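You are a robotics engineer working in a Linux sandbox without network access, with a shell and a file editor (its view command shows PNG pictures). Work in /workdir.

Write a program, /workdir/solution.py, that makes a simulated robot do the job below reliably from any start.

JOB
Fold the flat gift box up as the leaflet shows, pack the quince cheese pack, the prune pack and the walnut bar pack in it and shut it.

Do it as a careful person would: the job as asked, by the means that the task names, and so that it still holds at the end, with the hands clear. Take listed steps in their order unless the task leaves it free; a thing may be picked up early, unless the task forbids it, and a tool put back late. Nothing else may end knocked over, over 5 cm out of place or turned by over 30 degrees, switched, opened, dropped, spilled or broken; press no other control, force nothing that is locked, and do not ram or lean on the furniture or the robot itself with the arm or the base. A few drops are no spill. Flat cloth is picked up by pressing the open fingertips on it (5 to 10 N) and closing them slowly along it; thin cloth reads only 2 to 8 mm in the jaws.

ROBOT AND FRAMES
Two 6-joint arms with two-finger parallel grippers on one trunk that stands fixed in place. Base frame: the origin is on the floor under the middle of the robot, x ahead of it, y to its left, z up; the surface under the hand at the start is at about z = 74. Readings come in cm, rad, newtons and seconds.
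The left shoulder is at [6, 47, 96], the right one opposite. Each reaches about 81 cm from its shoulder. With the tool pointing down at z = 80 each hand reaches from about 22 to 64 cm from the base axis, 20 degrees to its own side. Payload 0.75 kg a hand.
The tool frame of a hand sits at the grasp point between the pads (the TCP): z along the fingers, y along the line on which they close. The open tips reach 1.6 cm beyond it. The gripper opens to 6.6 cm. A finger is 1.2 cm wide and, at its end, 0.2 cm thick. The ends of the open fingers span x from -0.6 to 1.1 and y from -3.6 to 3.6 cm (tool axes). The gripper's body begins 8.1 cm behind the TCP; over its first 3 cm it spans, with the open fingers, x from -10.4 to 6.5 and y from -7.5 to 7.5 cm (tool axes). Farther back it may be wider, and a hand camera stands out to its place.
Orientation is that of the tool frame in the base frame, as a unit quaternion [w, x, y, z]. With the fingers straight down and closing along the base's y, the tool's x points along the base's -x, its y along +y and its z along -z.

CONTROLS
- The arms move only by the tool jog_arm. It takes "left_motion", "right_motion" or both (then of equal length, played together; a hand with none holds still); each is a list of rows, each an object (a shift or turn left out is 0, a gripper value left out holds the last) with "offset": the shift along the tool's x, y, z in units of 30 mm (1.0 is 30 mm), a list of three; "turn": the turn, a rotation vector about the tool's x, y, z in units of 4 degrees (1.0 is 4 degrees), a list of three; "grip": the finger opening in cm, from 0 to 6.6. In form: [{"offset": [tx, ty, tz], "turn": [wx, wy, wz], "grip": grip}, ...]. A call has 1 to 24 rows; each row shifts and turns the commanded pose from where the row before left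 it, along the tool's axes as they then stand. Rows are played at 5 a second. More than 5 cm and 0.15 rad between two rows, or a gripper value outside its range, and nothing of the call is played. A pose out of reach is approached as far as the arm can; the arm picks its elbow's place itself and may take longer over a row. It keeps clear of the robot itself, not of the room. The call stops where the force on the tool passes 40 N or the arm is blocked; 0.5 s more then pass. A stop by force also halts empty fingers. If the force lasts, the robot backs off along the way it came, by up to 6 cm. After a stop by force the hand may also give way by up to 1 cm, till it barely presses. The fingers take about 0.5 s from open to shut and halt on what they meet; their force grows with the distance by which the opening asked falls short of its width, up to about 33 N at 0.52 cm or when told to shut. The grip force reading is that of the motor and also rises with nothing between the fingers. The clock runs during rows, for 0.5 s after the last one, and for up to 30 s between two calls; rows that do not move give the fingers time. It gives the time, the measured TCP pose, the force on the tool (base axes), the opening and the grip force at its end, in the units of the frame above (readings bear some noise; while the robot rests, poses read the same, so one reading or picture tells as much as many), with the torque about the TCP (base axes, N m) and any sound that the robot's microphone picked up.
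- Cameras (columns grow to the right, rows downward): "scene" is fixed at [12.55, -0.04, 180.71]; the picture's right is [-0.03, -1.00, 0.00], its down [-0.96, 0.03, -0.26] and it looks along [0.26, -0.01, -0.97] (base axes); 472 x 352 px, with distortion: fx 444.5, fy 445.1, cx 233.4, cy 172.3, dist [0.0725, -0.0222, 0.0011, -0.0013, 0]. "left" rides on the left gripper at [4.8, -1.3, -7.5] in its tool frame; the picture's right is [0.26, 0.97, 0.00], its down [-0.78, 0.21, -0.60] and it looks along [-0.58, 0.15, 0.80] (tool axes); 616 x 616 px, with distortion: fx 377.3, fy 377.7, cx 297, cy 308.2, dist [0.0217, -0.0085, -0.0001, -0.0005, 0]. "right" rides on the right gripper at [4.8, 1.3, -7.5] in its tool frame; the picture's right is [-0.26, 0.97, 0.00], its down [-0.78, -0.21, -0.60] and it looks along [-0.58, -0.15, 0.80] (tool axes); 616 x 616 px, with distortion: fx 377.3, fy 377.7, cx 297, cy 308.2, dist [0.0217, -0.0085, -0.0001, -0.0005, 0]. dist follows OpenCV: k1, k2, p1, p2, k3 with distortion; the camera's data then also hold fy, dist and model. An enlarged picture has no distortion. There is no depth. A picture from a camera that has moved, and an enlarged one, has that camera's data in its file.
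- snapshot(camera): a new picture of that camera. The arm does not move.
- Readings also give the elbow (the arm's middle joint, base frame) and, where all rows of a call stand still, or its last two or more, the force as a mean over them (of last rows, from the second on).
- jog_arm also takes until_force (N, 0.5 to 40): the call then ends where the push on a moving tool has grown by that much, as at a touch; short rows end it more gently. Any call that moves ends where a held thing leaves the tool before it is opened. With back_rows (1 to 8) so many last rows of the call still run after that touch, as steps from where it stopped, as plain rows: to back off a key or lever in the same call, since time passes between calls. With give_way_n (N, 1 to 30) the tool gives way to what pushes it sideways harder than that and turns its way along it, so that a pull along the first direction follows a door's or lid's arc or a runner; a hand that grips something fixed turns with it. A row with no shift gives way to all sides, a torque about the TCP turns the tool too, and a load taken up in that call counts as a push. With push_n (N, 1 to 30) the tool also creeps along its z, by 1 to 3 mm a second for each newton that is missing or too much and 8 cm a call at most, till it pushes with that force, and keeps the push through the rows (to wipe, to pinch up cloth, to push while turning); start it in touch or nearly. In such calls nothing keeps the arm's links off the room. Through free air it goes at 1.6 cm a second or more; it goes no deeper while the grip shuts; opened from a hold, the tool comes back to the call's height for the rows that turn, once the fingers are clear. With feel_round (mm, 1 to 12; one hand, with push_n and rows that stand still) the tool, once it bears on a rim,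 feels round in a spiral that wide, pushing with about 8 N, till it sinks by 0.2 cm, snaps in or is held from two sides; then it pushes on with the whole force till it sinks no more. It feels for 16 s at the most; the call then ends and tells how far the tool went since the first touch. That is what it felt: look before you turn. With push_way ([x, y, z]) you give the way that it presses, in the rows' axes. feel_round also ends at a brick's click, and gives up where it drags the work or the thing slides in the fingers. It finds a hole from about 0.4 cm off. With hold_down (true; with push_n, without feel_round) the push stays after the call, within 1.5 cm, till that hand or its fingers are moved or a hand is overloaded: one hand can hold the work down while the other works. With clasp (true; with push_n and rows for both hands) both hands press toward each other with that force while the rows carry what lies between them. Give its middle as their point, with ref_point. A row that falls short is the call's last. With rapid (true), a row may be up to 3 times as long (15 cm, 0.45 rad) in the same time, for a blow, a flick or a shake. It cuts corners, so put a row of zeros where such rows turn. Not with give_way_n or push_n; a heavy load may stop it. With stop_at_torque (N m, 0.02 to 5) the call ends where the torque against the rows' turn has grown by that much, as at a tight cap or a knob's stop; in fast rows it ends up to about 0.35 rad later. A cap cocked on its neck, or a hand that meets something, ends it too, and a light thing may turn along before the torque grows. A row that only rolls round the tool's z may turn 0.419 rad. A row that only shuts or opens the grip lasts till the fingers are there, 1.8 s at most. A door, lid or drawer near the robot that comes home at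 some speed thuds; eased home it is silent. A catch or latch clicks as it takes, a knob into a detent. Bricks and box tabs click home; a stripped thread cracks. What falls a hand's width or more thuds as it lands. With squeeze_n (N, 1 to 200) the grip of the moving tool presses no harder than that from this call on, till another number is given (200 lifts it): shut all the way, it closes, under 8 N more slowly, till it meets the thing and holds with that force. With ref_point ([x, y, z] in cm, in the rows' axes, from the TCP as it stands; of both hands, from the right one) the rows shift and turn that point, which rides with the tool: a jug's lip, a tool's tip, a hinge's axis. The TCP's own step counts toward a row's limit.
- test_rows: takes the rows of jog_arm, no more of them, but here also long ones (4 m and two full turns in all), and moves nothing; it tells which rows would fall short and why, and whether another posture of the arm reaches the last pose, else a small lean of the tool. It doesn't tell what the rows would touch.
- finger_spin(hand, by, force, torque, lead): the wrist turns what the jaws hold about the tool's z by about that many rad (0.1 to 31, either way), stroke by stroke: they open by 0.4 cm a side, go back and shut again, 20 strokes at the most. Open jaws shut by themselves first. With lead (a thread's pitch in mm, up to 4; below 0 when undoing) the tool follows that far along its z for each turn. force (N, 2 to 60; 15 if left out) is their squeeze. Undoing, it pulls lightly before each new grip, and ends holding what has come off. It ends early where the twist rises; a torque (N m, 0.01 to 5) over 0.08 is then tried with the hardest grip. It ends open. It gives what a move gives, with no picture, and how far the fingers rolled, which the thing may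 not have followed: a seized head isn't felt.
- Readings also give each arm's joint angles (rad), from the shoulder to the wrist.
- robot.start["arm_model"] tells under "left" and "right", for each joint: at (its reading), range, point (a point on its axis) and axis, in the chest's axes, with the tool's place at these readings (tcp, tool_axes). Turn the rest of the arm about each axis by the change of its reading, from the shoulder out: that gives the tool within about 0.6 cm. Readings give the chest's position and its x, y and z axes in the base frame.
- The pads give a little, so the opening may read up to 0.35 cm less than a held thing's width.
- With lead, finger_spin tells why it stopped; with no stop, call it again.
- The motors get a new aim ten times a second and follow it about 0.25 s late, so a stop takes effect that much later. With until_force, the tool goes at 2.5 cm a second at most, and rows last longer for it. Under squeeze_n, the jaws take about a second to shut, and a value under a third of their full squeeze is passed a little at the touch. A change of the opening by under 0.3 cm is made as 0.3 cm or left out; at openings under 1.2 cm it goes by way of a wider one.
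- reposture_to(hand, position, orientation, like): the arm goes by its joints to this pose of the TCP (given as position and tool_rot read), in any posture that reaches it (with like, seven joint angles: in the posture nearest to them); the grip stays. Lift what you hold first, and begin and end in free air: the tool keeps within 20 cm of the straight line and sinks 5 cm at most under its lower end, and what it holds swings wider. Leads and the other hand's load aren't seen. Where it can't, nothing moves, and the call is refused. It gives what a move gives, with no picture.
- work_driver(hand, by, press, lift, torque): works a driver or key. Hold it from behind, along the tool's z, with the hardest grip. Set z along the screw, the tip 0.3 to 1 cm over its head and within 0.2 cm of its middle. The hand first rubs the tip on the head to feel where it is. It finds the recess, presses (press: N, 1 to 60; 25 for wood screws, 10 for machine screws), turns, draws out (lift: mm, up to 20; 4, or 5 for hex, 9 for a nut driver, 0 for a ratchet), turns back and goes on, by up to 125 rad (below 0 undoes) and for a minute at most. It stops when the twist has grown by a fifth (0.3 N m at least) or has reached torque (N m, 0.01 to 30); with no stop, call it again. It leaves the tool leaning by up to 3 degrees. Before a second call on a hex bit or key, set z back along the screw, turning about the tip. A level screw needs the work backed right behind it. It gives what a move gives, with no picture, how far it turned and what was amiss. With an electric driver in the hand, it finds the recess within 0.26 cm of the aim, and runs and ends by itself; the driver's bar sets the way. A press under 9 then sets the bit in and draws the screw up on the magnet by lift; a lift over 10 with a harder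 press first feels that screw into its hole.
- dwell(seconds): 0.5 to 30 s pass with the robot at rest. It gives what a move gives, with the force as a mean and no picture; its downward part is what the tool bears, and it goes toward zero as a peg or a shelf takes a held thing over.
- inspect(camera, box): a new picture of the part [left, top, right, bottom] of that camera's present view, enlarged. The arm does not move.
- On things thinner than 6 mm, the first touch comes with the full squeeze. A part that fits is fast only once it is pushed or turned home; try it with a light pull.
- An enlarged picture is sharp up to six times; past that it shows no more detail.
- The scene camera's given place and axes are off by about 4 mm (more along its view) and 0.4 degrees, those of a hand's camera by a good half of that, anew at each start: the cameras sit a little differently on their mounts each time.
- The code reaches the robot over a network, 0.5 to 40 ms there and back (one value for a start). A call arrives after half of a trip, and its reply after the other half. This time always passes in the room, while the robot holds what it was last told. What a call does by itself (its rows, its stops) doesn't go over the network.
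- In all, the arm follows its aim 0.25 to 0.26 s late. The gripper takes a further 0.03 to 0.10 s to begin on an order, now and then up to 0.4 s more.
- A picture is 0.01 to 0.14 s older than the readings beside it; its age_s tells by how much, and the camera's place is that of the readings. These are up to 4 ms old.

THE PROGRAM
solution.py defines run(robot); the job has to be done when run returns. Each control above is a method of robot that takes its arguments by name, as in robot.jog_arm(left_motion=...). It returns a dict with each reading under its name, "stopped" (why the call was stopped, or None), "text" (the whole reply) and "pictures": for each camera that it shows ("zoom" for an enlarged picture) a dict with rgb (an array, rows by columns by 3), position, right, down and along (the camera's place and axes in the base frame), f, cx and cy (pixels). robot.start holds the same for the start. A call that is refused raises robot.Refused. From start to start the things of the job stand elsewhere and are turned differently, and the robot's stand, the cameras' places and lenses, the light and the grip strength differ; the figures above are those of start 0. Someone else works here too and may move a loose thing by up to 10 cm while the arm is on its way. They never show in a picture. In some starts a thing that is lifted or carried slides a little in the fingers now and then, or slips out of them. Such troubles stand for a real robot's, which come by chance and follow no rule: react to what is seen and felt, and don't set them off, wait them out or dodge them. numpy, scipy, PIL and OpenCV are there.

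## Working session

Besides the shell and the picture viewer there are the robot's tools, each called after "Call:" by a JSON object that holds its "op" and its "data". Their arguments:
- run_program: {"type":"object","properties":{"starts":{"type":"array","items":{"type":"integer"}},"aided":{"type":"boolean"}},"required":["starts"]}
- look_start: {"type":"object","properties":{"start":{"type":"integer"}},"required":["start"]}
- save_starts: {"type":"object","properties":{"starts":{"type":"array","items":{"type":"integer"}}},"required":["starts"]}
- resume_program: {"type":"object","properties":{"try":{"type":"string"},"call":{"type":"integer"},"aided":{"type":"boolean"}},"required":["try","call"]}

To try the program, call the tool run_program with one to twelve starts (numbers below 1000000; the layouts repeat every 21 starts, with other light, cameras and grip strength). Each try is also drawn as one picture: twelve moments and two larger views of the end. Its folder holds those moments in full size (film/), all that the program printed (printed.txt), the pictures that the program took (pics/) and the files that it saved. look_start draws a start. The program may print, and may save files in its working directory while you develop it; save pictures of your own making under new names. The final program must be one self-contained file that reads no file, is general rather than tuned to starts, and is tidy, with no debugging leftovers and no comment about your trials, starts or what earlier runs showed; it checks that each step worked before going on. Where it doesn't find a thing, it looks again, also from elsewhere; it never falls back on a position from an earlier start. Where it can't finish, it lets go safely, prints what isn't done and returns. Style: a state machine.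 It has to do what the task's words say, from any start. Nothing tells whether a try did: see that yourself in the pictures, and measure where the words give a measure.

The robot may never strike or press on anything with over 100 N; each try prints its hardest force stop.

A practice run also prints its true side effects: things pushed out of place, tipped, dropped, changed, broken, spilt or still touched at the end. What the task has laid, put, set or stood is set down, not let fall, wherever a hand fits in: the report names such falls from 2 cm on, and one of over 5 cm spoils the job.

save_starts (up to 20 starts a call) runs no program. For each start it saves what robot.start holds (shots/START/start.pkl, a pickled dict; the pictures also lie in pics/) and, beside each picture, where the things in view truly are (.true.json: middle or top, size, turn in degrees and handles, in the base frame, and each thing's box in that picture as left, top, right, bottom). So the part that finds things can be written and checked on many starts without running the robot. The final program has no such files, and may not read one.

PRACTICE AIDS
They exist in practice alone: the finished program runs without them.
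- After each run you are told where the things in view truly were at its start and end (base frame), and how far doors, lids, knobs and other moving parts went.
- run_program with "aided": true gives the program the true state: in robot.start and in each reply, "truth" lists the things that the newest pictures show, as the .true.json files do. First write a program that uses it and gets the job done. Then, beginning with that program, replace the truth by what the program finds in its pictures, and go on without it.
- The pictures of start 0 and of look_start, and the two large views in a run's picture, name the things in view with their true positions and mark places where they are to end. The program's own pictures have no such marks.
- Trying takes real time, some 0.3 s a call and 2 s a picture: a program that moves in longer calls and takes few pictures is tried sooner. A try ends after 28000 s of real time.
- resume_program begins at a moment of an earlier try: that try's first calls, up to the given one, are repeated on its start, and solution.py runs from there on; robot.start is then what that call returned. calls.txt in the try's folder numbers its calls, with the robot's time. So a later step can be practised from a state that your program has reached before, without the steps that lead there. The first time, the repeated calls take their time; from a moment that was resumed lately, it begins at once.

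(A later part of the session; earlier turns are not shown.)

```bash
cd /workdir/dev; sed -n 481,963p job.py
```

```text
            self.settle(h, 0.3)
            self.go({h: [start(flip, 0)]})
            self.go({h: rolling(flip)}, step=0.6, turn=3)
            self.show('bend', h)
        else:
            self.travel(h, squeeze(flip, 4.4, 8, 1.0))
            self.confirm(h)
        self.go({h: [squeeze(flip, 4.4, 1.5, 1.0), squeeze(flip, 4.0, out=0.6), squeeze(flip, 3.4)]}, step=0.6)
        self.show('low', h)
        self.play({h: [squeeze(flip, g, z) for g, z in ((2.8, 0.7), (2.2, 1.0), (1.7, 1.4), (1.3, 1.8)) for _ in range(2)]})
        for gently in (6, 10, 4, 8):
            self.play({h: [squeeze(flip, 1.0, 1.8).moved(0, 0.0)] * 4}, squeeze_n=200)
            self.show(f'squeeze {self.fine()}', h)
            if not 0.5 < self.opening(h) < 1.3:
                raise Setback('the inner wall has not rolled in')
            down = [squeeze(flip, 1.0, z).moved(0, 0.0, -f * gently * UP) for z, f in ((1.8, 0), (1.8, 0), (1.8, 0), (1.5, 0.5), (1.2, 1), (0.9, 1.2), (0.9, 1.2))]
            self.play({h: down}, squeeze_n=gently)
            self.show(f'pushed {gently} {self.fine()} {self.last[h + "_grasp_force"]}', h)
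            if self.clicks:
                break
            self.play({h: [squeeze(flip, 1.0, z).moved(0, 1.5) for z in (0.9, 0.9, 1.4, 1.8)]})
        self.go({h: [squeeze(flip, 1.0, 0.9).moved(0, 3.0)] * 2 + [squeeze(flip, 1.0, 7.5).moved(0, 3.0)]}, squeeze_n=200)
        self.show(f'rolled {self.fine()}', h)
        self.est.loosen(0.3, 1)
        self.est.expect(2, front=90, far=89, near=89, far_fe=90, near_fe=90, top=80, inner=100)

    def seat_tabs(self, h='right'):
        """Presses on the double wall's top, over both tabs."""
        def aim(flip, lean, height, force=0.0):
            return self.place([0, -8.45, height], leaning(-Y, lean), flip * X, 6.6, force=-force * UP)
        _, (flip, lean), _ = self.choose(h, [(f, a) for a in (0, 5) for f in (1, -1)], lambda f, a: [aim(f, a, 5.4)])
        self.travel(h, aim(flip, lean, 8.5))
        self.look([h])
        self.go({h: [aim(flip, lean, 6.2)]})
        self.settle(h)
        self.go({h: [aim(flip, lean, 5.5, 4)]})
        self.go({h: [aim(flip, lean, 5.5, 10)]})
        self.dwell(2)
        self.show('seat ' + self.fine(), h)
        self.go({h: [aim(flip, lean, 5.6), aim(flip, lean, 9)]})
        self.est.expect(2, top=84, inner=96)

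    def clamp(self, carry, h='right'):
        """Takes the box by its double wall; gives the aims that `carry` makes of the grasp."""
        def grasp(slant, flip):
            c, n = polar(slant)
            return self.pinch('front', {}, (0, -10.8, 0.33), (n, c), flip, 4.5)
        if h in self.holding and self.holding[h].grip == 0:
            return carry(self.holding[h])
        self.let_go(h)
        _, option, _ = self.choose(h, [(a, f) for a in (10, 25, 0, -15) for f in (1, -1)], lambda *o: [grasp(*o)] + carry(grasp(*o))[3::4])
        if option is None:
            raise Setback('the box is out of reach')
        self.travel(h, self.backed(grasp(*option), 6.5))
        self.confirm(h)
        self.go({h: [grasp(*option)]}, step=1.5)
        self.settle(h)
        self.play({h: [grasp(*option).moved(0, 0.0, -2 * UP)] * 3})
        self.show('clamp', h)
        self.holding[h] = self.aim[h]
        if not 0.5 < self.opening(h) < 1.3:
            raise Setback('the double wall is not between the fingers')
        return carry(self.aim[h])

    def tipped(self, a, tilts):
        """The aims of a hand that holds the box and tips it about its front edge."""
        box, aims = self.est.box(), []
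        pivot = box.p + box.R @ [0, -9.31, -CARD / 2]
        for tilt in tilts:
            turn = rot(box.R @ X, tilt)
            aims.append(Aim(pivot + turn @ (a.p - pivot), turn @ a.R, a.grip, a.force))
            aims[-1].folds = {'tilt': tilt}
        return aims

    def slid(self, a, place, n=21):
        """The aims of a hand that takes the box along to a place."""
        box, aims = self.est.box(), []
        for t in np.linspace(0, 1, n):
            turn = Rz((place[2] - box.yaw) * t)
            aims.append(Aim(box.p + turn @ (a.p - box.p) + t * np.array([*(place[:2] - box.p[:2]), 0]), turn @ a.R, a.grip, a.force))
            aims[-1].folds = None
        return aims

    def carry_box(self, *place):
        self.withdraw()
        self.go({'right': self.clamp(lambda a: self.slid(a, place))})
        self.holding['right'] = self.aim['right']
        self.est.x[PLACE] = place
        self.est.loosen(0.7, 2)
        self.survey()

    def guide(self, name, point, slants, stages, rest, h='left', tilt=0):
        """Pinches a part of the lid and leads it through stages of the folds' angles, holds it at the last, and lets it go at rest."""
        def aim(slant, flip, angles, grip=0.0):
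            c, n = polar(slant)
            return self.pinch(name, angles, (point[0], point[1] + angles.get('pull', 0)), (n, -c), flip, grip)
        def path(slant, flip, marks, n):
            ends = list(itertools.accumulate([{**self.est.box().ang, 'tilt': tilt, 'pull': 0}] + marks, lambda a, b: {**a, **b}))
            return [aim(slant, flip, {k: a[k] + (b[k] - a[k]) * t for k in a}) for a, b in zip(ends, ends[1:]) for t in np.linspace(0, 1, n + 1)[1:]]
        def way(slant, flip):
            return [self.backed(aim(slant, flip, {'tilt': tilt}, 5.0), 6)] + path(slant, flip, stages + [rest], 3)
        (slant, flip), _ = self.arrange((37, -3), h, [(a, f) for a in slants for f in (1, -1)], way)
        g = OTHER[h]
        if tilt or g not in self.holding:
            tipping = self.clamp(lambda a: self.tipped(a, np.linspace(0, tilt, 13)))
        if tilt:
            self.play({g: tipping})
            self.est.tilt = tilt
            self.est.expect(3, back=self.angle('back'))
            self.show('tipped', g)
        self.travel(h, self.backed(aim(slant, flip, {}, 5.5), 6))
        self.confirm(h)
        self.go({h: [aim(slant, flip, {}, 5.5)]}, step=1.5)
        self.shut(h, self.aim[h])
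        self.show('shut', h)
        aims = path(slant, flip, stages + [rest], 12)
        if tilt:
            self.play({h: aims[:12], g: tipping[-2::-1]})
            self.est.tilt, aims = 0.0, aims[12:]
            self.show('level', 'both')
        self.go({h: aims[:-12]}, turn=7)
        self.show(name, h)
        self.dwell(6)
        loose = aims[-1].moved(0, 4.0)
        self.go({h: aims[-12:] + [loose, loose, self.backed(loose, 7)]}, turn=7)
        self.est.loosen(0.3, 1)
        self.est.expect(5, **{name: rest.get(name, self.angle(name)) for name in HINGES if name in ('back', 'lid', *rest)})

    def raise_back(self):
        stages = [{'tilt': 0, 'back': max(33, self.angle('back') + 20)}, {'back': 90, 'lid': 5, 'pull': 0.5 + 0.4 * self.tries}]
        self.guide('flap', (0, 33.3), (15, 0, 30), stages, {'back': 36, 'lid': -1, 'pull': 0}, tilt=20)
        self.survey(back=(3, 51), lid=(-6, 30))

    def fold_wing(self, name, top=115):
        s = 1 if name == 'far_wing' else -1
        self.guide(name, (s * 11.0, 27.2), (-20 * s, -35 * s, -10 * s), [{name: top}], {name: 0.58 * top})
        self.survey(**{name: (0, 90)})

    def crease_wing(self, name, h='left'):
        """Lays a wing over onto the lid, which the other hand holds down."""
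        outward, top = self.est.box().R @ X * -PANELS[name][2][1], 156 + 3 * self.tries
        def way(*o):
            aims = [self.side_push(name, *o, a) for a in (60, 90, top)]
            for a in aims:
                a.folds = {'back': 0, 'lid': 0}
            return [aims[0].moved(outward * 1.2 + UP * 5)] + aims
        options = [(place, lean, flip) for lean in (15, 25, 5) for place in (24, 26, 22) for flip in (1, -1)]
        option, press = self.arrange((37, -4), h, options, way, lambda *_: [(0, 16), (0, 15), (-2, 15), (2, 15)], folds={'back': 0, 'lid': 0})
        self.hold(OTHER[h], press, 13)
        back = self.angle('back')
        self.est.expect(2, back=0, lid=0)
        self.travel(h, way(*option)[0])
        self.confirm(h)
        self.lay_over(h, name, option, min(self.angle(name), 80), top, 3.5, 0.1)
        self.est.expect(4, back=back)
        self.survey(**{name: (50, 110)})

    def fold_flap(self, top=120):
        self.guide('flap', (0, 33.3), (15, 30, 0), [{'back': 20, 'flap': 60}, {'back': 10, 'flap': top}], {'back': 20, 'flap': 0.58 * top})
        self.survey(flap=(0, 90))

    def drag(self, x, y, yaw):
        """Slides the box under pressing fingertips to another place; it takes both hands to turn it."""
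        box = self.est.box()
        def carried(a, t):
            turn = Rz((yaw - box.yaw) * t)
            p = box.p + turn @ (a.p - box.p) + t * np.array([x - box.p[0], y - box.p[1], 0])
            return Aim(p, turn @ a.R, a.grip, a.force)
        def handiest(h, spots):
            best = 0.0, None
            for press in self.presses(h, spots, (15, 25, 35, 45)):
                (room,), filled = swept(h, [press], self.room, box)
                shanks = np.delete(filled[:FINGERS], [0, FINGERS // 2], 0)
                room = min(room, box_gap(shanks, box) + 0.6, *swept(h, [carried(press, t) for t in (0, 0.5, 1)], self.room)[0])
                best = max(best, (room, press), key=lambda b: b[0])
                if best[0] >= 1:
                    break
            return best[1]
        lid_flat = abs(self.angle('back')) + abs(self.angle('lid')) < 8
        presses = {'right': handiest('right', [(0, -3), (-3, -3)]), 'left': handiest('left', [(0, 22), (-3, 22)]) if lid_flat else None}
        if None in presses.values():
            yaw = box.yaw
            presses = next(({h: a} for h in HANDS if (a := handiest(h, [(0, 0), (-3, 3 * SIDE[h])]))), None)
            if presses is None:
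                raise Setback('neither hand can slide the box')
        for h, press in presses.items():
            self.hold(h, press, 7)
        self.wipe({h: [carried(self.aim[h], t) for t in np.linspace(0, 1, 21)] for h in presses}, 7)
        self.est.x[PLACE] = x, y, yaw
        self.est.loosen(1, 3)
        self.survey()

    def stand_lid(self, h='left', tilt=12):
        """Pushes the lid up from behind, so that it comes to rest nearly upright."""
        def aim(swing, flip, back, lid, tipped=0, **kw):
            pitch = np.interp(back + lid, [20, 128], [28, 55])
            z = rot(UP, swing) @ [0, -polar(pitch)[0], -polar(pitch)[1]]
            folds = {'back': back, 'lid': lid, 'tilt': tipped}
            a = self.against('lid', folds, (0, 29.6), z, flip * np.cross(z, UP), 0.0, 0, 0.0, **kw)
            a.folds = folds
            return a
        def start(*o):
            return aim(*o, self.angle('back'), self.angle('lid'), tilt, clear=1.5)
        def way(*o):
            return [start(*o).moved(self.est.box().R @ [0, 5, 1]), start(*o), aim(*o, 55, 0), aim(*o, 90, 38)]
        option, _ = self.arrange((37, -3), h, [(a, f) for a in (0, 15, 30) for f in (-1, 1)], way)
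        tipping = self.clamp(lambda a: self.tipped(a, np.linspace(0, tilt, 6)))
        self.play({OTHER[h]: tipping})
        self.est.tilt = tilt
        self.travel(h, way(*option)[0])
        self.go({h: [start(*option), aim(*option, self.angle('back'), 0, tilt)]})
        self.show('under', h)
        self.play({OTHER[h]: tipping[::-1]})
        self.est.tilt = 0.0
        rise = [aim(*option, a, 0, push=0.5) for a in np.linspace(self.angle('back') + 2 * tilt, 90, 14)]
        self.go({h: rise + [aim(*option, 90, a, push=0.7) for a in np.linspace(0, 38, 7)]}, turn=7)
        self.show('stood', h)
        self.dwell(8)
        self.go({h: [aim(*option, 90 - 48 * t, 38 - 22 * t) for t in np.linspace(0, 1, 10)] + [aim(*option, 42, 16, clear=5)]}, turn=7)
        self.est.expect(4, back=42, lid=16)
        self.survey(back=(0, 70))

    # ---- packing

    def floor(self, place):
        box = self.est.box()
        within = place is not None and (np.abs((np.r_[place, 0] - box.p) @ box.R)[:2] < 8.6).all()
        return TABLE + CARD * within

    def sight(self, name, view, near=None, within=13.0):
        def allowed(P):
            close = True if near is None else np.linalg.norm(P[:, :2] - near.p[:2], axis=1) < within + 4
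            return (P[:, 0] > self.room.near_edge - 2) & (P[:, 0] < 68) & (np.abs(P[:, 1]) < 60) & close
        pack, share = find_pack(view, name, self.floor, allowed)
        self.seen_pack(name, view, pack, share)
        if share > 0.7:
            self.packs[name] = pack
        return pack, share

    def locate(self, name, h='right'):
        """Finds a pack in the scene picture, with both hands out of the way, or else from a hand."""
        self.withdraw()
        self.packs.pop(name, None)
        self.whole = self.view('scene')
        pack, _ = self.sight(name, self.whole)
        if pack is not None and self.sight(name, self.overhead(pack.corners(3)), pack, 4)[1] > 0.7:
            return self.packs[name]
        for spot in ([] if pack is None else [pack.p[:2]]) + [self.est.box().p[:2], (36, -34), (50, -24), (34, -16)]:
            above = self.vantage(h, spot)
            if above is not None:
                self.travel(h, above)
                if self.sight(name, self.view(h))[1] > 0.7:
                    return self.packs[name]
        raise Setback(f'the {name} pack is not in sight')

    def vantage(self, h, spot):
        """An aim from which the hand's camera looks down on a spot of the table."""
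        outward = unit((np.r_[spot, 0] - MIRROR[h] @ SHOULDER) * [1, 1, 0])
        aims = [Aim(np.r_[spot, 94] - outward * d, tool(leaning(-outward, lean), np.cross(UP, outward)), 6.6) for d, lean in ((6, 0), (12, 15), (20, 30))]
        _, option, _ = self.choose(h, [(a,) for a in aims], lambda a: [a], least=0.5)
        return option and option[0]

    def grasp(self, pack, style, grip, lift=0.0):
        """The aim astride a pack: the hand may lean along it and roll a little about it."""
        lean, roll, flip = style
        along = Rz(pack.yaw) @ X
        R = rot(along, roll) @ tool(leaning(along, lean), flip * np.cross(UP, along))
        middle = pack.p + UP * (pack.size[2] - 0.9 + 0.4 * abs(polar(lean)[1]) + 2.4 * abs(polar(roll)[1]) + lift)
        return Aim(middle - R[:, 2] * 0.8, R, grip)

    def transfer(self, pack, goal, style, turns):
        """The aims that carry a pack to its goal, no higher than other packs and the box demand."""
        box, aims, (lean, roll, flip) = self.est.box(), [], style
        turn = (goal.yaw - pack.yaw + math.pi / 2) % math.pi - math.pi / 2 + turns * math.pi
        for t in np.linspace(0, 1, 2 + int(max(np.linalg.norm(goal.p - pack.p) / 2, abs(turn) / 0.13))):
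            there = Pack(pack.name, *(pack.p + t * (goal.p - pack.p))[:2], pack.yaw + t * turn, TABLE, pack.size)
            free = np.linalg.norm(np.maximum(np.abs((there.p - box.p) @ box.R)[:2] - 9.3, 0)) - 5
            lift = np.clip(9.5 - free, 3.6, 7.6) if self.angle('far') > 45 else 3.6
            aims.append(self.grasp(there, (lean, roll * (1 - t), flip), 0.0, lift))
        return aims, Pack(pack.name, *goal.p[:2], pack.yaw + turn, goal.p[2], pack.size)

    def pick(self, name, style, h='right'):
        """Looks at a pack from above until it lies still, and takes it by its sides."""
        pack = self.packs[name]
        wide = min(6.6, pack.size[1] + (2.0 if pack.p[2] == TABLE else 1.3))
        for _ in range(3):
            hover = self.grasp(pack, style, wide, 9)
            self.travel(h, hover.moved(hover.R[:, 0] * 2))
            seen, share = self.sight(name, self.view(h), pack)
            if share <= 0.7:
                raise Setback(f'the {name} pack is not where it was')
            seen.yaw = pack.yaw + (seen.yaw - pack.yaw + math.pi / 2) % math.pi - math.pi / 2
            pack, shift = seen, np.linalg.norm(seen.p - pack.p)
            if shift < 2:
                break
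        self.go({h: [self.grasp(pack, style, wide, 3)]})
        self.settle(h, 0.25)
        self.go({h: [self.grasp(pack, style, wide)]}, step=1.5)
        self.play({h: [self.grasp(pack, style, 0.0)] * 6}, squeeze_n=15)
        self.show('grasp', h)
        if abs(self.opening(h) - pack.size[1] + 0.1) > 0.45 + abs(style[1]) / 50:
            raise Setback(f'the {name} pack is not between the fingers')
        self.carrying = True
        return self.packs.pop(name)

    def handling(self, pack, goal, h='right'):
        """The style of grasp, and the half turns, with which a pack can be carried to a goal; None if there is none."""
        def way(style, turns):
            aims, end = self.transfer(pack, goal, style, turns)
            ends = [aims[-1], self.grasp(end, (style[0], 0, style[2]), 6.0)]
            return [self.grasp(pack, style, 6.6, 9), self.grasp(pack, style, 6.6)] + aims[::3] + ends
        styles = sorted(itertools.product(range(-36, 37, 12), range(-16, 17, 8), (1, -1)), key=lambda s: abs(s[0]) + 2.6 * abs(s[1]))
        room, option, _ = self.choose(h, list(itertools.product(styles, (0, 1, -1))), way, enough=1.2, least=-0.3)
        log('   pack', pack.name, room, option)
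        return option

    def rake(self, name):
        """Slides a pack that no grasp reaches toward the open table, under pressing fingertips."""
        pack, box = self.packs[name], self.est.box()
        others = [other for other in self.packs.values() if other is not pack]
        def free(shift):
            there = Pack(name, *(pack.p + shift)[:2], pack.yaw, TABLE, pack.size)
            return (self.room.on_table(there.p[None] - 2 * X) and box_gap(there.balls(), box) > min(0.3, box_gap(pack.balls(), box) - 0.2)
                    and not any(other.covers(there.corners(), 0.3).any() for other in others))
        def press(lean, heading, flip):
            toward = np.array([*polar(heading), 0])
            R = tool(leaning(toward, lean), flip * np.cross(toward, UP))
            return Aim(pack.p + UP * (pack.size[2] + 0.6 * polar(lean)[1]) - R[:, 2] * TIP, R, 2.0)
        shifts = sorted((d * np.array([*polar(a), 0]) for a in range(0, 360, 30) for d in (5, 9)), key=lambda s: np.linalg.norm(pack.p + s - OPEN_TABLE))
        for shift, h in itertools.product([s for s in shifts if free(s) and free(s / 2)][:6], ('right', 'left')):
            options = list(itertools.product((15, 30, 45), range(0, 360, 30), (1, -1)))
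            _, option, _ = self.choose(h, options, lambda *o: [press(*o).moved(UP * 6), press(*o), press(*o).moved(shift)], least=0.3)
            if option is not None:
                log('   rake', h, f1(shift), option)
                self.travel(h, press(*option).moved(UP * 6))
                self.bear(h, press(*option), 5)
                self.wipe({h: [self.aim[h].moved(shift * t, force=self.aim[h].force) for t in np.linspace(0, 1, 13)]}, 5)
                return
        raise Setback(f'the {name} pack is out of reach')

    def move_pack(self, name, goal_of, h='right'):
        for _ in range(4):
            option = self.handling(self.packs[name], goal_of())
            if option is not None:
                break
            self.rake(name)
            self.locate(name)
        else:
            raise Setback(f'the {name} pack is out of reach')
        aims, goal = self.transfer(self.pick(name, option[0]), goal_of(), *option)
        style = option[0][0], 0, option[0][2]
        self.go({h: aims}, turn=8)
        if goal.p[2] > TABLE:
            self.packs[name] = Pack(name, *goal.p[:2], goal.yaw, TABLE + 7.6)
            self.look([h])
            aims, goal = self.transfer(goal, goal_of(), style, 0)
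        self.go({h: [aims[-1], self.grasp(goal, style, 0.0, 3)]})
        self.settle(h, 0.25)
        self.go({h: [self.grasp(goal, style, 0.0, 0.5), self.grasp(goal, style, 0.0).moved(0, force=-2 * UP)]}, step=1)
        self.show('down', h)
        self.carrying, self.packs[name] = False, goal
        loose = self.grasp(goal, style, goal.size[1] + 0.9)
        self.play({h: [loose] * 3}, squeeze_n=200)
        self.go({h: [loose.moved(UP * 5), self.grasp(goal, style, 6.6, 9)]})
        del self.packs[name]
        if self.sight(name, self.view(h), goal)[1] <= 0.7:
            self.locate(name)

    def berth(self, name):
        x, y, turn = {'quince': (3.3, 3.5, 90), 'prune': (-3.4, 2.9, 90), 'walnut': (2.8, -4.0, 0)}[name]
        box = self.est.box()
        return Pack(name, *(box.p + box.R @ [x, y, 0])[:2], box.yaw + math.radians(turn), TABLE + CARD)

    def parking(self, name):
        """The nearest free place for a pack that is clear of where the box is folded."""
        pack = self.packs[name]
        others = [other for other in self.packs.values() if other is not pack]
        spots = [Pack(name, x, y, yaw, TABLE, pack.size) for x in range(29, 55) for y in range(-46, -26) for yaw in (pack.yaw, 0.0, math.pi / 2)]
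        spots.sort(key=lambda spot: np.linalg.norm(spot.p - pack.p) + 2 * (spot.yaw != pack.yaw))
        for gap_to_others, spot in itertools.product((1.5, 0.3), spots):
            if (spot.corners()[:, 1].max() < CLEAR_Y - 1.5 and self.room.on_table(spot.corners(1)) and self.room.leaflet_gap(spot.balls()) > 6
                    and not any(spot.crowds(other, gap_to_others) for other in others)):
                return spot
        raise Setback('there is no free place on the table')

    def packed(self, name):
        """Whether a pack lies flat inside the box's walls."""
        pack, box = self.packs[name], self.est.box()
        return pack.size[2] < 3 and (np.abs((pack.corners() - box.p) @ box.R)[:, :2] < [8.1, 8.6]).all()

    # ---- shutting

    def tuck(self, flip, lid, flap, force=0.0):
        """One fingertip on the flap and the other on the lid, astride the crease between them."""
        frames = panel_frames({'back': 89, 'lid': lid, 'flap': flap})
        (Rl, _), (Rf, tf) = frames['lid'], frames['flap']
        z, y = np.array([0, polar(55)[0], -polar(55)[1]]), np.array([0, polar(55)[1], polar(55)[0]])
        reach = (3.0 * y @ -Rl[:, 2] + CARD / 2 * (Rf[:, 2] @ Rl[:, 2] - 1)) / (Rf[:, 1] @ Rl[:, 2])
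        point = Rf @ [0, 31.3 + reach, -CARD / 2] + tf + 3.0 * y + UP * CARD / 2
        a = self.place(point, z, flip * y, 3.0, (0, flip * 1.5, TIP), force * z)
        a.folds = {'back': 89, 'lid': lid, 'flap': flap}
        return a

    def lid_press(self, flip, lid, pitch, grip, force=0.0):
        """The rear fingertip on the lid, near its front edge."""
        Rl, tl = panel_frames({'back': 89, 'lid': lid})['lid']
        z, y = np.array([0, polar(pitch)[0], -polar(pitch)[1]]), np.array([0, polar(pitch)[1], polar(pitch)[0]])
        return self.place(Rl @ [0, 28.9, -CARD / 2] + tl + UP * CARD / 2, z, flip * y, grip, (0, flip * grip / 2, TIP), -force * UP)

    def block(self, flip, push=0.0, clear=0.0):
        """Both fingertips behind the back wall."""
        return self.against('back', {'back': 90}, (0, 13.0), leaning(Y, 30), flip * X, 6.6, 0, 0.0, push, clear)

    def lower_lid(self):
        def aim(flip, back, lid, **kw):
            a = self.against('lid', {'back': back, 'lid': lid}, (0, np.interp(lid, [38, 68], [27, 23.5])), leaning(Y, np.interp(back + lid, [50, 158], [50, 25])), flip * X, 4.0, 0, 0.0, **kw)
            a.folds = {'back': back, 'lid': lid}
            return a
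        def rest():
            return self.angle('back'), self.angle('lid')
        (flip,), _ = self.arrange((37, -3), 'left', [(1,), (-1,)], lambda f: [aim(f, *rest(), clear=5), aim(f, *rest()), aim(f, 90, 38), aim(f, 90, 68)])
        self.travel('left', aim(flip, *rest(), clear=5))
        self.confirm('left')
        self.settle('left', 0.3)
        self.go({'left': [aim(flip, *np.array(rest()) * (1 - t) + t * np.array([90, 30]), push=0.5) for t in np.linspace(0, 1, 14)]}, turn=7)
        self.show('upright', 'left')
        self.go({'left': [aim(flip, 90, a, push=1.0) for a in np.linspace(30, 68, 16)]})
        self.settle('left', 0.3)
        self.show('lower', 'left')
        self.est.loosen(0.5, 1.5)
        self.est.expect(3, back=88, lid=68)

    def tuck_flap(self):
        _, (flip,), _ = self.choose('right', [(1,), (-1,)], lambda f: [self.tuck(f, 68, 66), self.tuck(f, 84, 95), self.lid_press(f, 91, 85, 5.0)])
        self.travel('right', self.backed(self.tuck(flip, self.angle('lid'), self.angle('flap')), 6))
        self.look(['right'])
        lid, flap = self.angle('lid'), self.angle('flap')
        self.go({'right': [self.backed(self.tuck(flip, lid, flap), 0.3)]}, step=1.5)
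        self.settle('right')
        self.show('astride', 'both')
        side = 1 if self.aim['left'].R[:, 1] @ self.est.box().R[:, 0] > 0 else -1
        self.go({'left': [self.aim['left'].moved(UP * 2), self.block(side, clear=2).moved(UP * 5), self.block(side, clear=1.2)]})
        self.settle('left')
        self.go({'left': [self.block(side, clear=-0.3)]})
        self.show('behind', 'both')
        steps = np.linspace(0, 1, 10)
        for deeper in (0, 0.5, 1.0):
            def tuck(*args):
                a = self.tuck(flip, *args)
                return a.moved(self.est.box().R @ Y * deeper, force=a.force)
            self.go({'right': [tuck(lid + (71 - lid) * t, flap + (104 - flap) * t, 2 * t) for t in steps]})
            self.settle('right')
            self.show('tucked', 'both')
            self.go({'right': [tuck(71 + 8 * t, 104 - 2 * t, 2) for t in steps[::2]] + [tuck(79 + 5 * t, 102 - 8 * t, 2) for t in steps[::2]]})
            self.show('lowered', 'both')
            if self.miss('right')[2] < 1.0:
                break
            lid, flap = 73, 94
        self.play({'right': [self.lid_press(flip, 84 + 2 * t, 55 + 30 * t, 3.0 + 0.4 * round(5 * t), 2) for t in steps]})
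        self.show('pivoted', 'both')
        self.go({'right': [self.lid_press(flip, 91, 85, 5.0, 6)]}, step=0.5)
        self.show('pressed', 'both')
        self.dwell(10)
        self.go({'right': [self.lid_press(flip, 90, 85, 5.0), self.lid_press(flip, 90, 85, 5.0).moved(UP * 6)],
                 'left': [self.block(side, clear=1.5), self.block(side, clear=2.0).moved(UP * 6)]})
        self.show('off', 'both')
        self.est.loosen(0.3, 1)
        self.est.expect(2, back=88, lid=91, flap=88, far_wing=92, near_wing=92, far=89, near=89, far_be=89, near_be=89)
        self.survey()

    def flush(self, h='right'):
        """Whether the box keeps within the outline of a shut one, seen from above and from its side."""
        views = [self.overhead(Pack('box', *self.est.x[PLACE], TABLE, SHUT_SIZE).corners(5))]
        aims = [self.place([-d, -4, 16], -UP, Y, 6.6) for d in (11, 8, 5)]
        _, option, _ = self.choose(h, [(a,) for a in aims], lambda a: [a], least=0.5)
        if option is not None:
            self.travel(h, *option)
            views.append(self.view(h))
            self.withdraw()
        self.look(views)
        strays = [stray_card(self.est.admit(view), self.est.box(), self.room.open_top()) for view in views]
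        log('   stray', strays)
        return max(strays) < 10
```

```bash
cd /workdir/dev; cat task.py dbg.py kin.py
```

```text
SIDES, WINGS = ('far', 'near'), ('far_wing', 'near_wing')
EARS = ('far_fe', 'far_be', 'near_fe', 'near_be')
RESTS = [(30, 40, 102), (24, 45, 104), (28, 20, 110), (20, 22, 104), (18, 45, 110)]


class Task(Job):
    """The states: each does a step, checks it and names the next state; a step that fails raises Setback."""

    def orient(self):
        view = View(self.robot.start['pictures']['scene'], 'scene')
        work = np.array([[x, y, TABLE + 2] for x in range(23, 54, 2) for y in range(-44, 38, 2)])
        for h in HANDS:
            def hidden(rest):
                view.screens = silhouette(h, ik(h, np.array(rest, float), DOWN), 6.6)
                return round(view.screened(work).mean(), 2)
            self.rests[h] = min([(x, y * SIDE[h], z) for x, y, z in RESTS], key=hidden)
            self.reposture(h, self.home(h).p, DOWN)
        self.find(range(-90, 91, 2))
        self.room.foot, score = find_leaflet(self.whole, TABLE)
        self.room.top, edge = find_table(self.whole, TABLE)
        self.room.near_edge = max(edge, PLATE_EDGE)
        log('   room', self.rests, f1(self.room.foot, 0), round(float(score), 2), edge)
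        if score < 0.4:
            raise Setback('the leaflet is not in sight')
        self.look([self.overhead(self.corners())])
        return 'calibrate'

    def calibrate(self):
        """Looks at the blank from several postures of each arm, which tells how their readings err."""
        shift = (self.est.box().p - [34, 5, 0]) * [1, 1, 0]
        for h, s in SIDE.items():
            for p, z, yaw in (([33, 4 + 8 * s, 93], [0, -0.2 * s, -1], -70), ([34, 4 + 6 * s, 88], [0.3, -0.7 * s, -1], 20),
                              ([36, 4 + 3 * s, 90], [-0.2, -0.5 * s, -1], -170)):
                aims = [(Aim(p + t * shift, tool(z, rot(UP, s * yaw) @ Y), 6.6),) for t in (1, 0.75, 0.5, 0.25, 0)]
                _, option, _ = self.choose(h, aims, lambda a: [a], enough=2.0, least=0.5)
                if option is not None:
                    self.travel(h, *option)
                    self.look([h])
            self.travel(h, self.home(h))
        self.survey()
        return 'clear'

    def clear(self):
        """Moves aside the packs that lie where the box is to be folded."""
        for name in PACKS:
            self.locate(name)
        for name in sorted(PACKS, key=lambda name: self.packs[name].p[1]):
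            if self.packs[name].corners()[:, 1].max() > CLEAR_Y:
                spot = self.parking(name)
                self.move_pack(name, lambda: spot)
        self.withdraw()
        return 'sides'

    def next_fold(self, names):
        """Of the folds not yet done, the one for which the box stands best."""
        handy = 'near' if self.est.box().p[0] > 37 else 'far'
        return min((name for name in names if name not in self.done), key=lambda name: not name.startswith(handy), default=None)

    def expect(self, name, least):
        if self.angle(name) < least:
            raise Setback(f'the fold "{name}" has sprung back')
        self.done.add(name)

    def sides(self):
        name = self.next_fold(SIDES)
        if name is None:
            return 'ears'
        self.fold_side(name)
        self.expect(name, 76)
        return 'sides'

    def ears(self):
        name = self.next_fold(EARS)
        if name is None:
            return 'front_up'
        self.fold_ear(name)
        self.expect(name, 65)
        return 'ears'

    def front_up(self):
        if self.angle('front') < 25:
            self.raise_front()
        if self.angle('front') < 25:
            raise Setback('the front wall has sprung back')
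        return 'front_top'

    def front_top(self):
        self.crease_top()
        return 'front_roll'

    def front_roll(self):
        self.roll_front()
        self.seat_tabs()
        if not self.clicks and self.tries < 3:
            raise Setback('the tabs have not clicked')
        self.survey(**{} if self.clicks else self.unsure('front_roll'))
        self.expect('front', 85)
        self.room.least_y = -6.0
        return 'back_up'

    def back_up(self):
        self.raise_back()
        self.expect('back', 24)
        return 'wings_in'

    def wings_in(self):
        for name in WINGS:
            if self.angle(name) < 40:
                self.fold_wing(name)
                if self.angle(name) < 40:
                    raise Setback('a wing has sprung back')
                return 'wings_in'
        return 'flap_in'

    def flap_in(self):
        if self.angle('flap') < 50:
            self.fold_flap()
        self.expect('flap', 50)
        return 'wings_upright'

    def wings_upright(self):
        name = self.next_fold(WINGS)
        if name is None:
            return 'lid_up'
        self.crease_wing(name)
        self.expect(name, 82)
        return 'wings_upright'

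    def lid_up(self):
        self.stand_lid()
        self.expect('back', 28)
        self.seat_tabs()
        return 'pack'

    def pack(self):
        name = next((name for name in PACKS if name not in self.done), None)
        if name is None:
            return 'shut_lid'
        self.locate(name)
        self.move_pack(name, lambda: self.berth(name))
        if not self.packed(name):
            raise Setback(f'the {name} pack does not lie flat in the box')
        self.done.add(name)
        return 'pack'

    def shut_lid(self):
        self.survey()
        self.lower_lid()
        self.tuck_flap()
        if not self.flush():
            raise Setback('the lid does not lie flush')
        return 'finished'

    def unsure(self, state):
        """The folds that a failed step may have left at any angle, with the angles between which to seek them."""
        name = self.next_fold({'sides': SIDES, 'ears': EARS, 'wings_in': WINGS, 'wings_upright': WINGS}.get(state, ()))
        if state == 'ears' and name:
            return {PANELS[name][0]: (66, 102), name: (-42, 102)}
        if state == 'wings_in':
            return {name: (0, 90) for name in WINGS}
        if name:
            return {name: (0, 105)}
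        return {'front_up': {'front': (0, 90), 'inner': (0, 60)}, 'front_top': {'front': (0, 90), 'top': (0, 90)},
                'front_roll': {'front': (9, 90), 'top': (27, 90), 'inner': (9, 108)}, 'back_up': {'back': (0, 60), 'lid': (-6, 30)},
                'flap_in': {'back': (0, 60), 'flap': (0, 90)}, 'lid_up': {'back': (0, 70), 'lid': (-6, 45)},
                'shut_lid': {'back': (30, 90), 'lid': (6, 92)}}.get(state, {})

    def free(self, h):
        """Takes a hand off whatever it touches."""
        a = Aim(*self.pose(h), self.opening(h))
        if self.carrying and h == 'right' and a.grip > 1.5:
            self.carrying = False
            a = a.moved(UP * (self.floor(a.p[:2]) + TIP + 0.4 - a.p[2]))
            self.go({h: [a]}, step=1)
        if h in self.holding:
            self.go({h: [self.holding[h]]})
            self.let_go(h)
        elif a.p[2] < TABLE + 6 or box_gap(self.balls(h), self.est.box()) < 4:
            a = a.moved(0, min(6.6, a.grip + 1.5 * (a.grip > 0.05)))
            back = self.backed(a, 5)
            self.go({h: [a, a, back.moved(UP * max(0, 2 + a.p[2] - back.p[2]))]}, squeeze_n=200)

    def let_everything_go(self):
        for h in sorted(HANDS, key=lambda h: h in self.holding):
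            for _ in range(2):
                try:
                    self.free(h)
                    break
                except Setback:
                    self.holding.pop(h, None)
        self.carrying, self.est.tilt = False, 0.0

    def recover(self, state):
        self.let_everything_go()
        if state != 'orient':
            self.withdraw()
            for h in HANDS:
                self.reposture(h, self.home(h).p, DOWN)
            self.est.loosen(0.7, 2)
            self.survey(**self.unsure(state))

    def work(self, state='orient'):
        setbacks, troubled = 0, False
        while state != 'finished':
            try:
                if troubled:
                    self.recover(state)
                self.mark(state)
                state, troubled, self.tries = getattr(self, state)(), False, 0
            except Setback as setback:
                log('SETBACK', state, self.n, setback)
                setbacks, troubled, self.tries = setbacks + 1, True, self.tries + 1
                if self.tries > 4 or setbacks > 24:
                    self.let_everything_go()
                    print(f'Not done: the step "{state}" and all after it, since {setback}.')
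                    return
        print('The box is folded, packed and shut.')
import pickle, base64, time
T0 = time.time()
class Dbg(Task):
    def __init__(self, robot):
        self.truth = {}; self.n = 0; self.lines = []
        if 'RESUME' in globals():
            self.robot = robot
            d = pickle.loads(base64.b64decode(RESUME[1]))
            class R: start = d['last']; Refused = robot.Refused
            Job.__init__(self, R); self.robot = robot
            self.est.__dict__.update(d.pop('est')); self.room.__dict__.update(d.pop('room'))
            for h, a in d.pop('aim').items(): self.aim[h].__dict__.update(a)
            w = d.pop('whole'); self.whole = View(dict(w, rgb=np.zeros(w['shape'], np.uint8)), 'scene'); self.holding = {h: Aim(**{k: v for k, v in a.items() if k != 'folds'}) for h, a in d.pop('holding').items()}
            for n, k in d.pop('packs', {}).items(): self.packs[n] = Pack(n, 0, 0, 0, 0); self.packs[n].__dict__.update(k)
            self.__dict__.update(d); self.resumed = RESUME[0]
        else:
            Job.__init__(self, robot); self.resumed = None
        self.note(robot.start, 'start', {})
    def note(self, r, control, args):
        with open('trace.pkl', 'ab') as f: pickle.dump((self.n, dict(self.sent), {k: v for k, v in r.items() if k != 'pictures'}, {h: (a.p, a.R, a.force) for h, a in self.aim.items()}, control, self.est.x.copy()), f)
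        for x in r.get('truth') or []: self.truth[x['name'].replace('flat gift box ', '')] = dict(x, seen=self.n)
        odd = [l for l in r['text'].split('\n') if l and l.split(':')[0] not in r and 'times; it has' not in l]
        if odd: log('  ODD', self.n, odd)
        if r.get('stopped'): log('  STOP', self.n, r['stopped'][:150])
        for key in r:
            if 'sound' in key or 'heard' in key: log('  SOUND', self.n, r[key])
        if control in ('snapshot', 'inspect'):
            cam = args['camera']; pic = r['pictures'][cam if control == 'snapshot' else 'zoom']
            with open(f'pic{self.n}.pkl', 'wb') as f: pickle.dump(dict(pic, rgb=cv2.imencode('.png', pic['rgb'])[1], cam=cam + ('' if control == 'snapshot' else '_zoom'), est=dict(self.est.__dict__)), f)
    def call(self, control, **args):
        r = Job.call(self, control, **args); self.n += 1; self.note(r, control, args); return r
    def save(self, name, quiet=False):
        d = {k: v for k, v in self.__dict__.items() if k not in ('robot', 'last', 'est', 'aim', 'room', 'resumed', 'whole', 'holding', 'packs')}
        d['packs'] = {n: k.__dict__ for n, k in self.packs.items()}
        d['whole'] = dict(self.whole.pic, rgb=None, shape=self.whole.pic['rgb'].shape); d['holding'] = {h: a.__dict__ for h, a in self.holding.items()}
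        d.update(est=self.est.__dict__, room=self.room.__dict__, aim={h: a.__dict__ for h, a in self.aim.items()}, last={k: v for k, v in self.last.items() if k != 'pictures'})
        with open(f'ck_{name}.pkl', 'wb') as f: pickle.dump(d, f)
        if not quiet: log('CK', name, self.n, 't=%d' % self.last['clock'])
    def mark(self, state):
        log(f'== {state} n={self.n} t={self.last["clock"]:.0f} real={time.time()-T0:.0f}')
        if self.whole is not None and not self.tries: self.save(f'{state}{self.n}', True)
    def true_angles(self): return {SHORT[k]: v['now'] for k, v in self.truth.items() if 'now' in v}
    def fine(self, names=('front', 'top', 'inner')):
        T = self.true_angles(); return '/'.join(str(T.get(n)) for n in names)
    def angs(self, every=False):
        now = {SHORT[k] + ('' if v['seen'] == self.n else '?'): round(v['now']) for k, v in sorted(self.truth.items()) if 'now' in v}
        old = getattr(self, 'shown', {}); self.shown = {k.strip('?'): v for k, v in now.items()}
        return ' '.join(f'{k}={v}' for k, v in now.items() if (every and v) or old.get(k.strip('?'), 0) != v)
    def boxs(self):
        v = self.truth.get('flat gift box')
        if v is None: return ''
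        s = f"box={v['centre'][0]},{v['centre'][1]},{v['yaw']:.0f}" + (f" tilt {v['tilt']}" if v['tilt'] else '') + ('' if v['seen'] == self.n else '?')
        old = getattr(self, 'shownbox', ''); self.shownbox = s
        return '' if s == old else s
    def show(self, tag='', hs=''):
        s = f'[{self.n}] {tag}'; B = self.est.box()
        for h in ([hs] if hs in HANDS else HANDS if hs else []):
            p, R = self.pose(h); a = self.aim[h]
            s += f' {h[0]}:{f1((p+R@a.at-B.p+[0,0,.15])@B.R,1)} e={f1(self.miss(h)@B.R,1)} F={[round(v) for v in self.last[h+"_force"]]} g={self.opening(h)}'
        log(s.replace(', ', ','), self.angs(), self.boxs())
    def seen(self, tag, share, good):
        E = self.est; T = self.true_angles(); v = self.truth.get('flat gift box')
        bad = {n: f'{a:.0f}/{T[n]:.0f}' for n, a in E.box().ang.items() if n in T and abs(a - T[n]) > 3}
        d = f1(np.r_[E.x[:2] - v['centre'][:2], math.degrees(E.x[2]) - v['yaw']]) if v else f1(np.r_[E.x[:2], math.degrees(E.x[2])])
        log(f'[{self.n}] look {tag} {share:.2f} {good:.0f} d={d}'.replace(', ', ','), ('WRONG ' + str(bad).replace("'", '')) if bad else '', self.angs() if T else {n: round(a) for n, a in E.box().ang.items() if abs(a) > 2}, self.boxs())
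        if CHEAT:
            for n in bad: E.expect(2, **{n: T[n]})
    def seen_pack(self, name, view, pack, share):
        t = [v for k, v in self.truth.items() if k.startswith(name)]
        if pack is None: return log(f'[{self.n}] pack {name} {view.cam[0]} NONE')
        d = np.r_[pack.p[:2], math.degrees(pack.yaw)]
        if t: d -= [*t[0]['centre'][:2], t[0]['yaw']]; d[2] = (d[2] + 90) % 180 - 90
        B = self.est.box(); v = self.truth.get('flat gift box'); more = ''
        if t and v and pack.p[2] > TABLE: more = f"true in box {f1((np.array(t[0]['centre']) - v['centre']) @ Rz(math.radians(v['yaw'])))} {(t[0]['yaw'] - v['yaw']) % 180:.0f} tilt {t[0]['tilt']}"
        log(f'[{self.n}] pack {name} {view.cam[0]} {share:.2f} d={f1(d)} {"SIDE" if pack.size[2] > 3 else ""} {more}'.replace(', ', ','))
CHEAT = False
UPPER, UPPER_BEND, FORE, WRIST = 30.594, 0.1974, 30.0, 19.97
LIMITS = np.array([[-3.054, 3.054], [-1.815, 1.2217], [0.035, 3.106], [-3.054, 3.054], [-1.832, 2.199], [-3.054, 3.054]])
SHOULDER = np.array([6.0, -47.0, 96.0])
MIRROR = {'left': np.diag([1.0, -1.0, 1.0]), 'right': np.eye(3)}
TOOL0 = np.array([[0.0, 0, 1], [0, 1, 0], [-1, 0, 0]])
def Rx(a): c, s = math.cos(a), math.sin(a); return np.array([[1, 0, 0], [0, c, -s], [0, s, c]])
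def Ry(a): c, s = math.cos(a), math.sin(a); return np.array([[c, 0, s], [0, 1, 0], [-s, 0, c]])
def Rz(a): c, s = math.cos(a), math.sin(a); return np.array([[c, -s, 0], [s, c, 0], [0, 0, 1]])
def fk(h, q, full=False):
    M = MIRROR[h]; A = Rz(q[0])
    e = SHOULDER + A @ Ry(q[1] + UPPER_BEND) @ [0, 0, UPPER]
    F = A @ Ry(q[1] + q[2] - math.pi / 2); w = e + F[:, 0] * FORE
    G = F @ Rx(q[3]); H = G @ Ry(q[4]); R = H @ Rx(q[5]) @ TOOL0
    p = w + R[:, 2] * WRIST
    if full:
        s = -1 if h == 'left' else 1
        axes = [s * M @ a for a in (A[:, 2], A[:, 1], A[:, 1], F[:, 0], G[:, 1], H[:, 0])]
        pts = [M @ a for a in (SHOULDER, SHOULDER, e, w, w, w)]
        return M @ p, M @ R @ M, np.array(axes), np.array(pts)
    return M @ p, M @ R @ M
def postures(h, p, R):
    """For one pose or an array of them: the joint angles, the elbow's place, and how far the pose is beyond reach."""
    M = MIRROR[h]
    w = (p - R[..., 2] * WRIST) @ M - SHOULDER
    span = np.linalg.norm(w, axis=-1)
    bend = np.arccos(np.clip((span ** 2 - UPPER ** 2 - FORE ** 2) / (2 * UPPER * FORE), -1, 1))
    swing = np.arctan2(w[..., 1], w[..., 0])
    upper = np.arccos(w[..., 2] / span) - np.arctan2(FORE * np.sin(bend), UPPER + FORE * np.cos(bend))
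    F = Rot.from_euler('ZY', np.stack([swing, upper + bend - math.pi / 2], -1).reshape(-1, 2)).as_matrix().reshape(R.shape)
    W = F.swapaxes(-1, -2) @ M @ R @ M @ TOOL0.T
    q = np.stack([swing, upper - UPPER_BEND, bend + UPPER_BEND, np.arctan2(W[..., 1, 0], -W[..., 2, 0]),
                  np.arccos(np.clip(W[..., 0, 0], -1, 1)), np.arctan2(W[..., 0, 1], W[..., 0, 2])], -1)
    return q, (SHOULDER + w - F[..., 0] * FORE) @ M, np.maximum(span - UPPER - FORE, 0)
def ik(h, p, R, near=None):
    """The joint angles for a pose, of its two wrist postures the nearer one; None beyond reach."""
    q, _, beyond = postures(h, p, R)
    if beyond > 0 or near is None:
        return None if beyond > 0 else q
    both = np.array([q, q * [1, 1, 1, 1, -1, 1] + [0, 0, 0, math.pi, 0, math.pi]])
    both[:, 3::2] = near[3::2] + (both[:, 3::2] - near[3::2] + math.pi) % (2 * math.pi) - math.pi
    return both[np.abs(both - near).sum(1).argmin()]
def jac(h, q):
    p, R, ax, pt = fk(h, q, True)
    return np.vstack([np.cross(ax, p - pt).T, ax.T])
def joints(r, h): return np.delete(np.array(r[h + '_joint angles'], float), 2)
```

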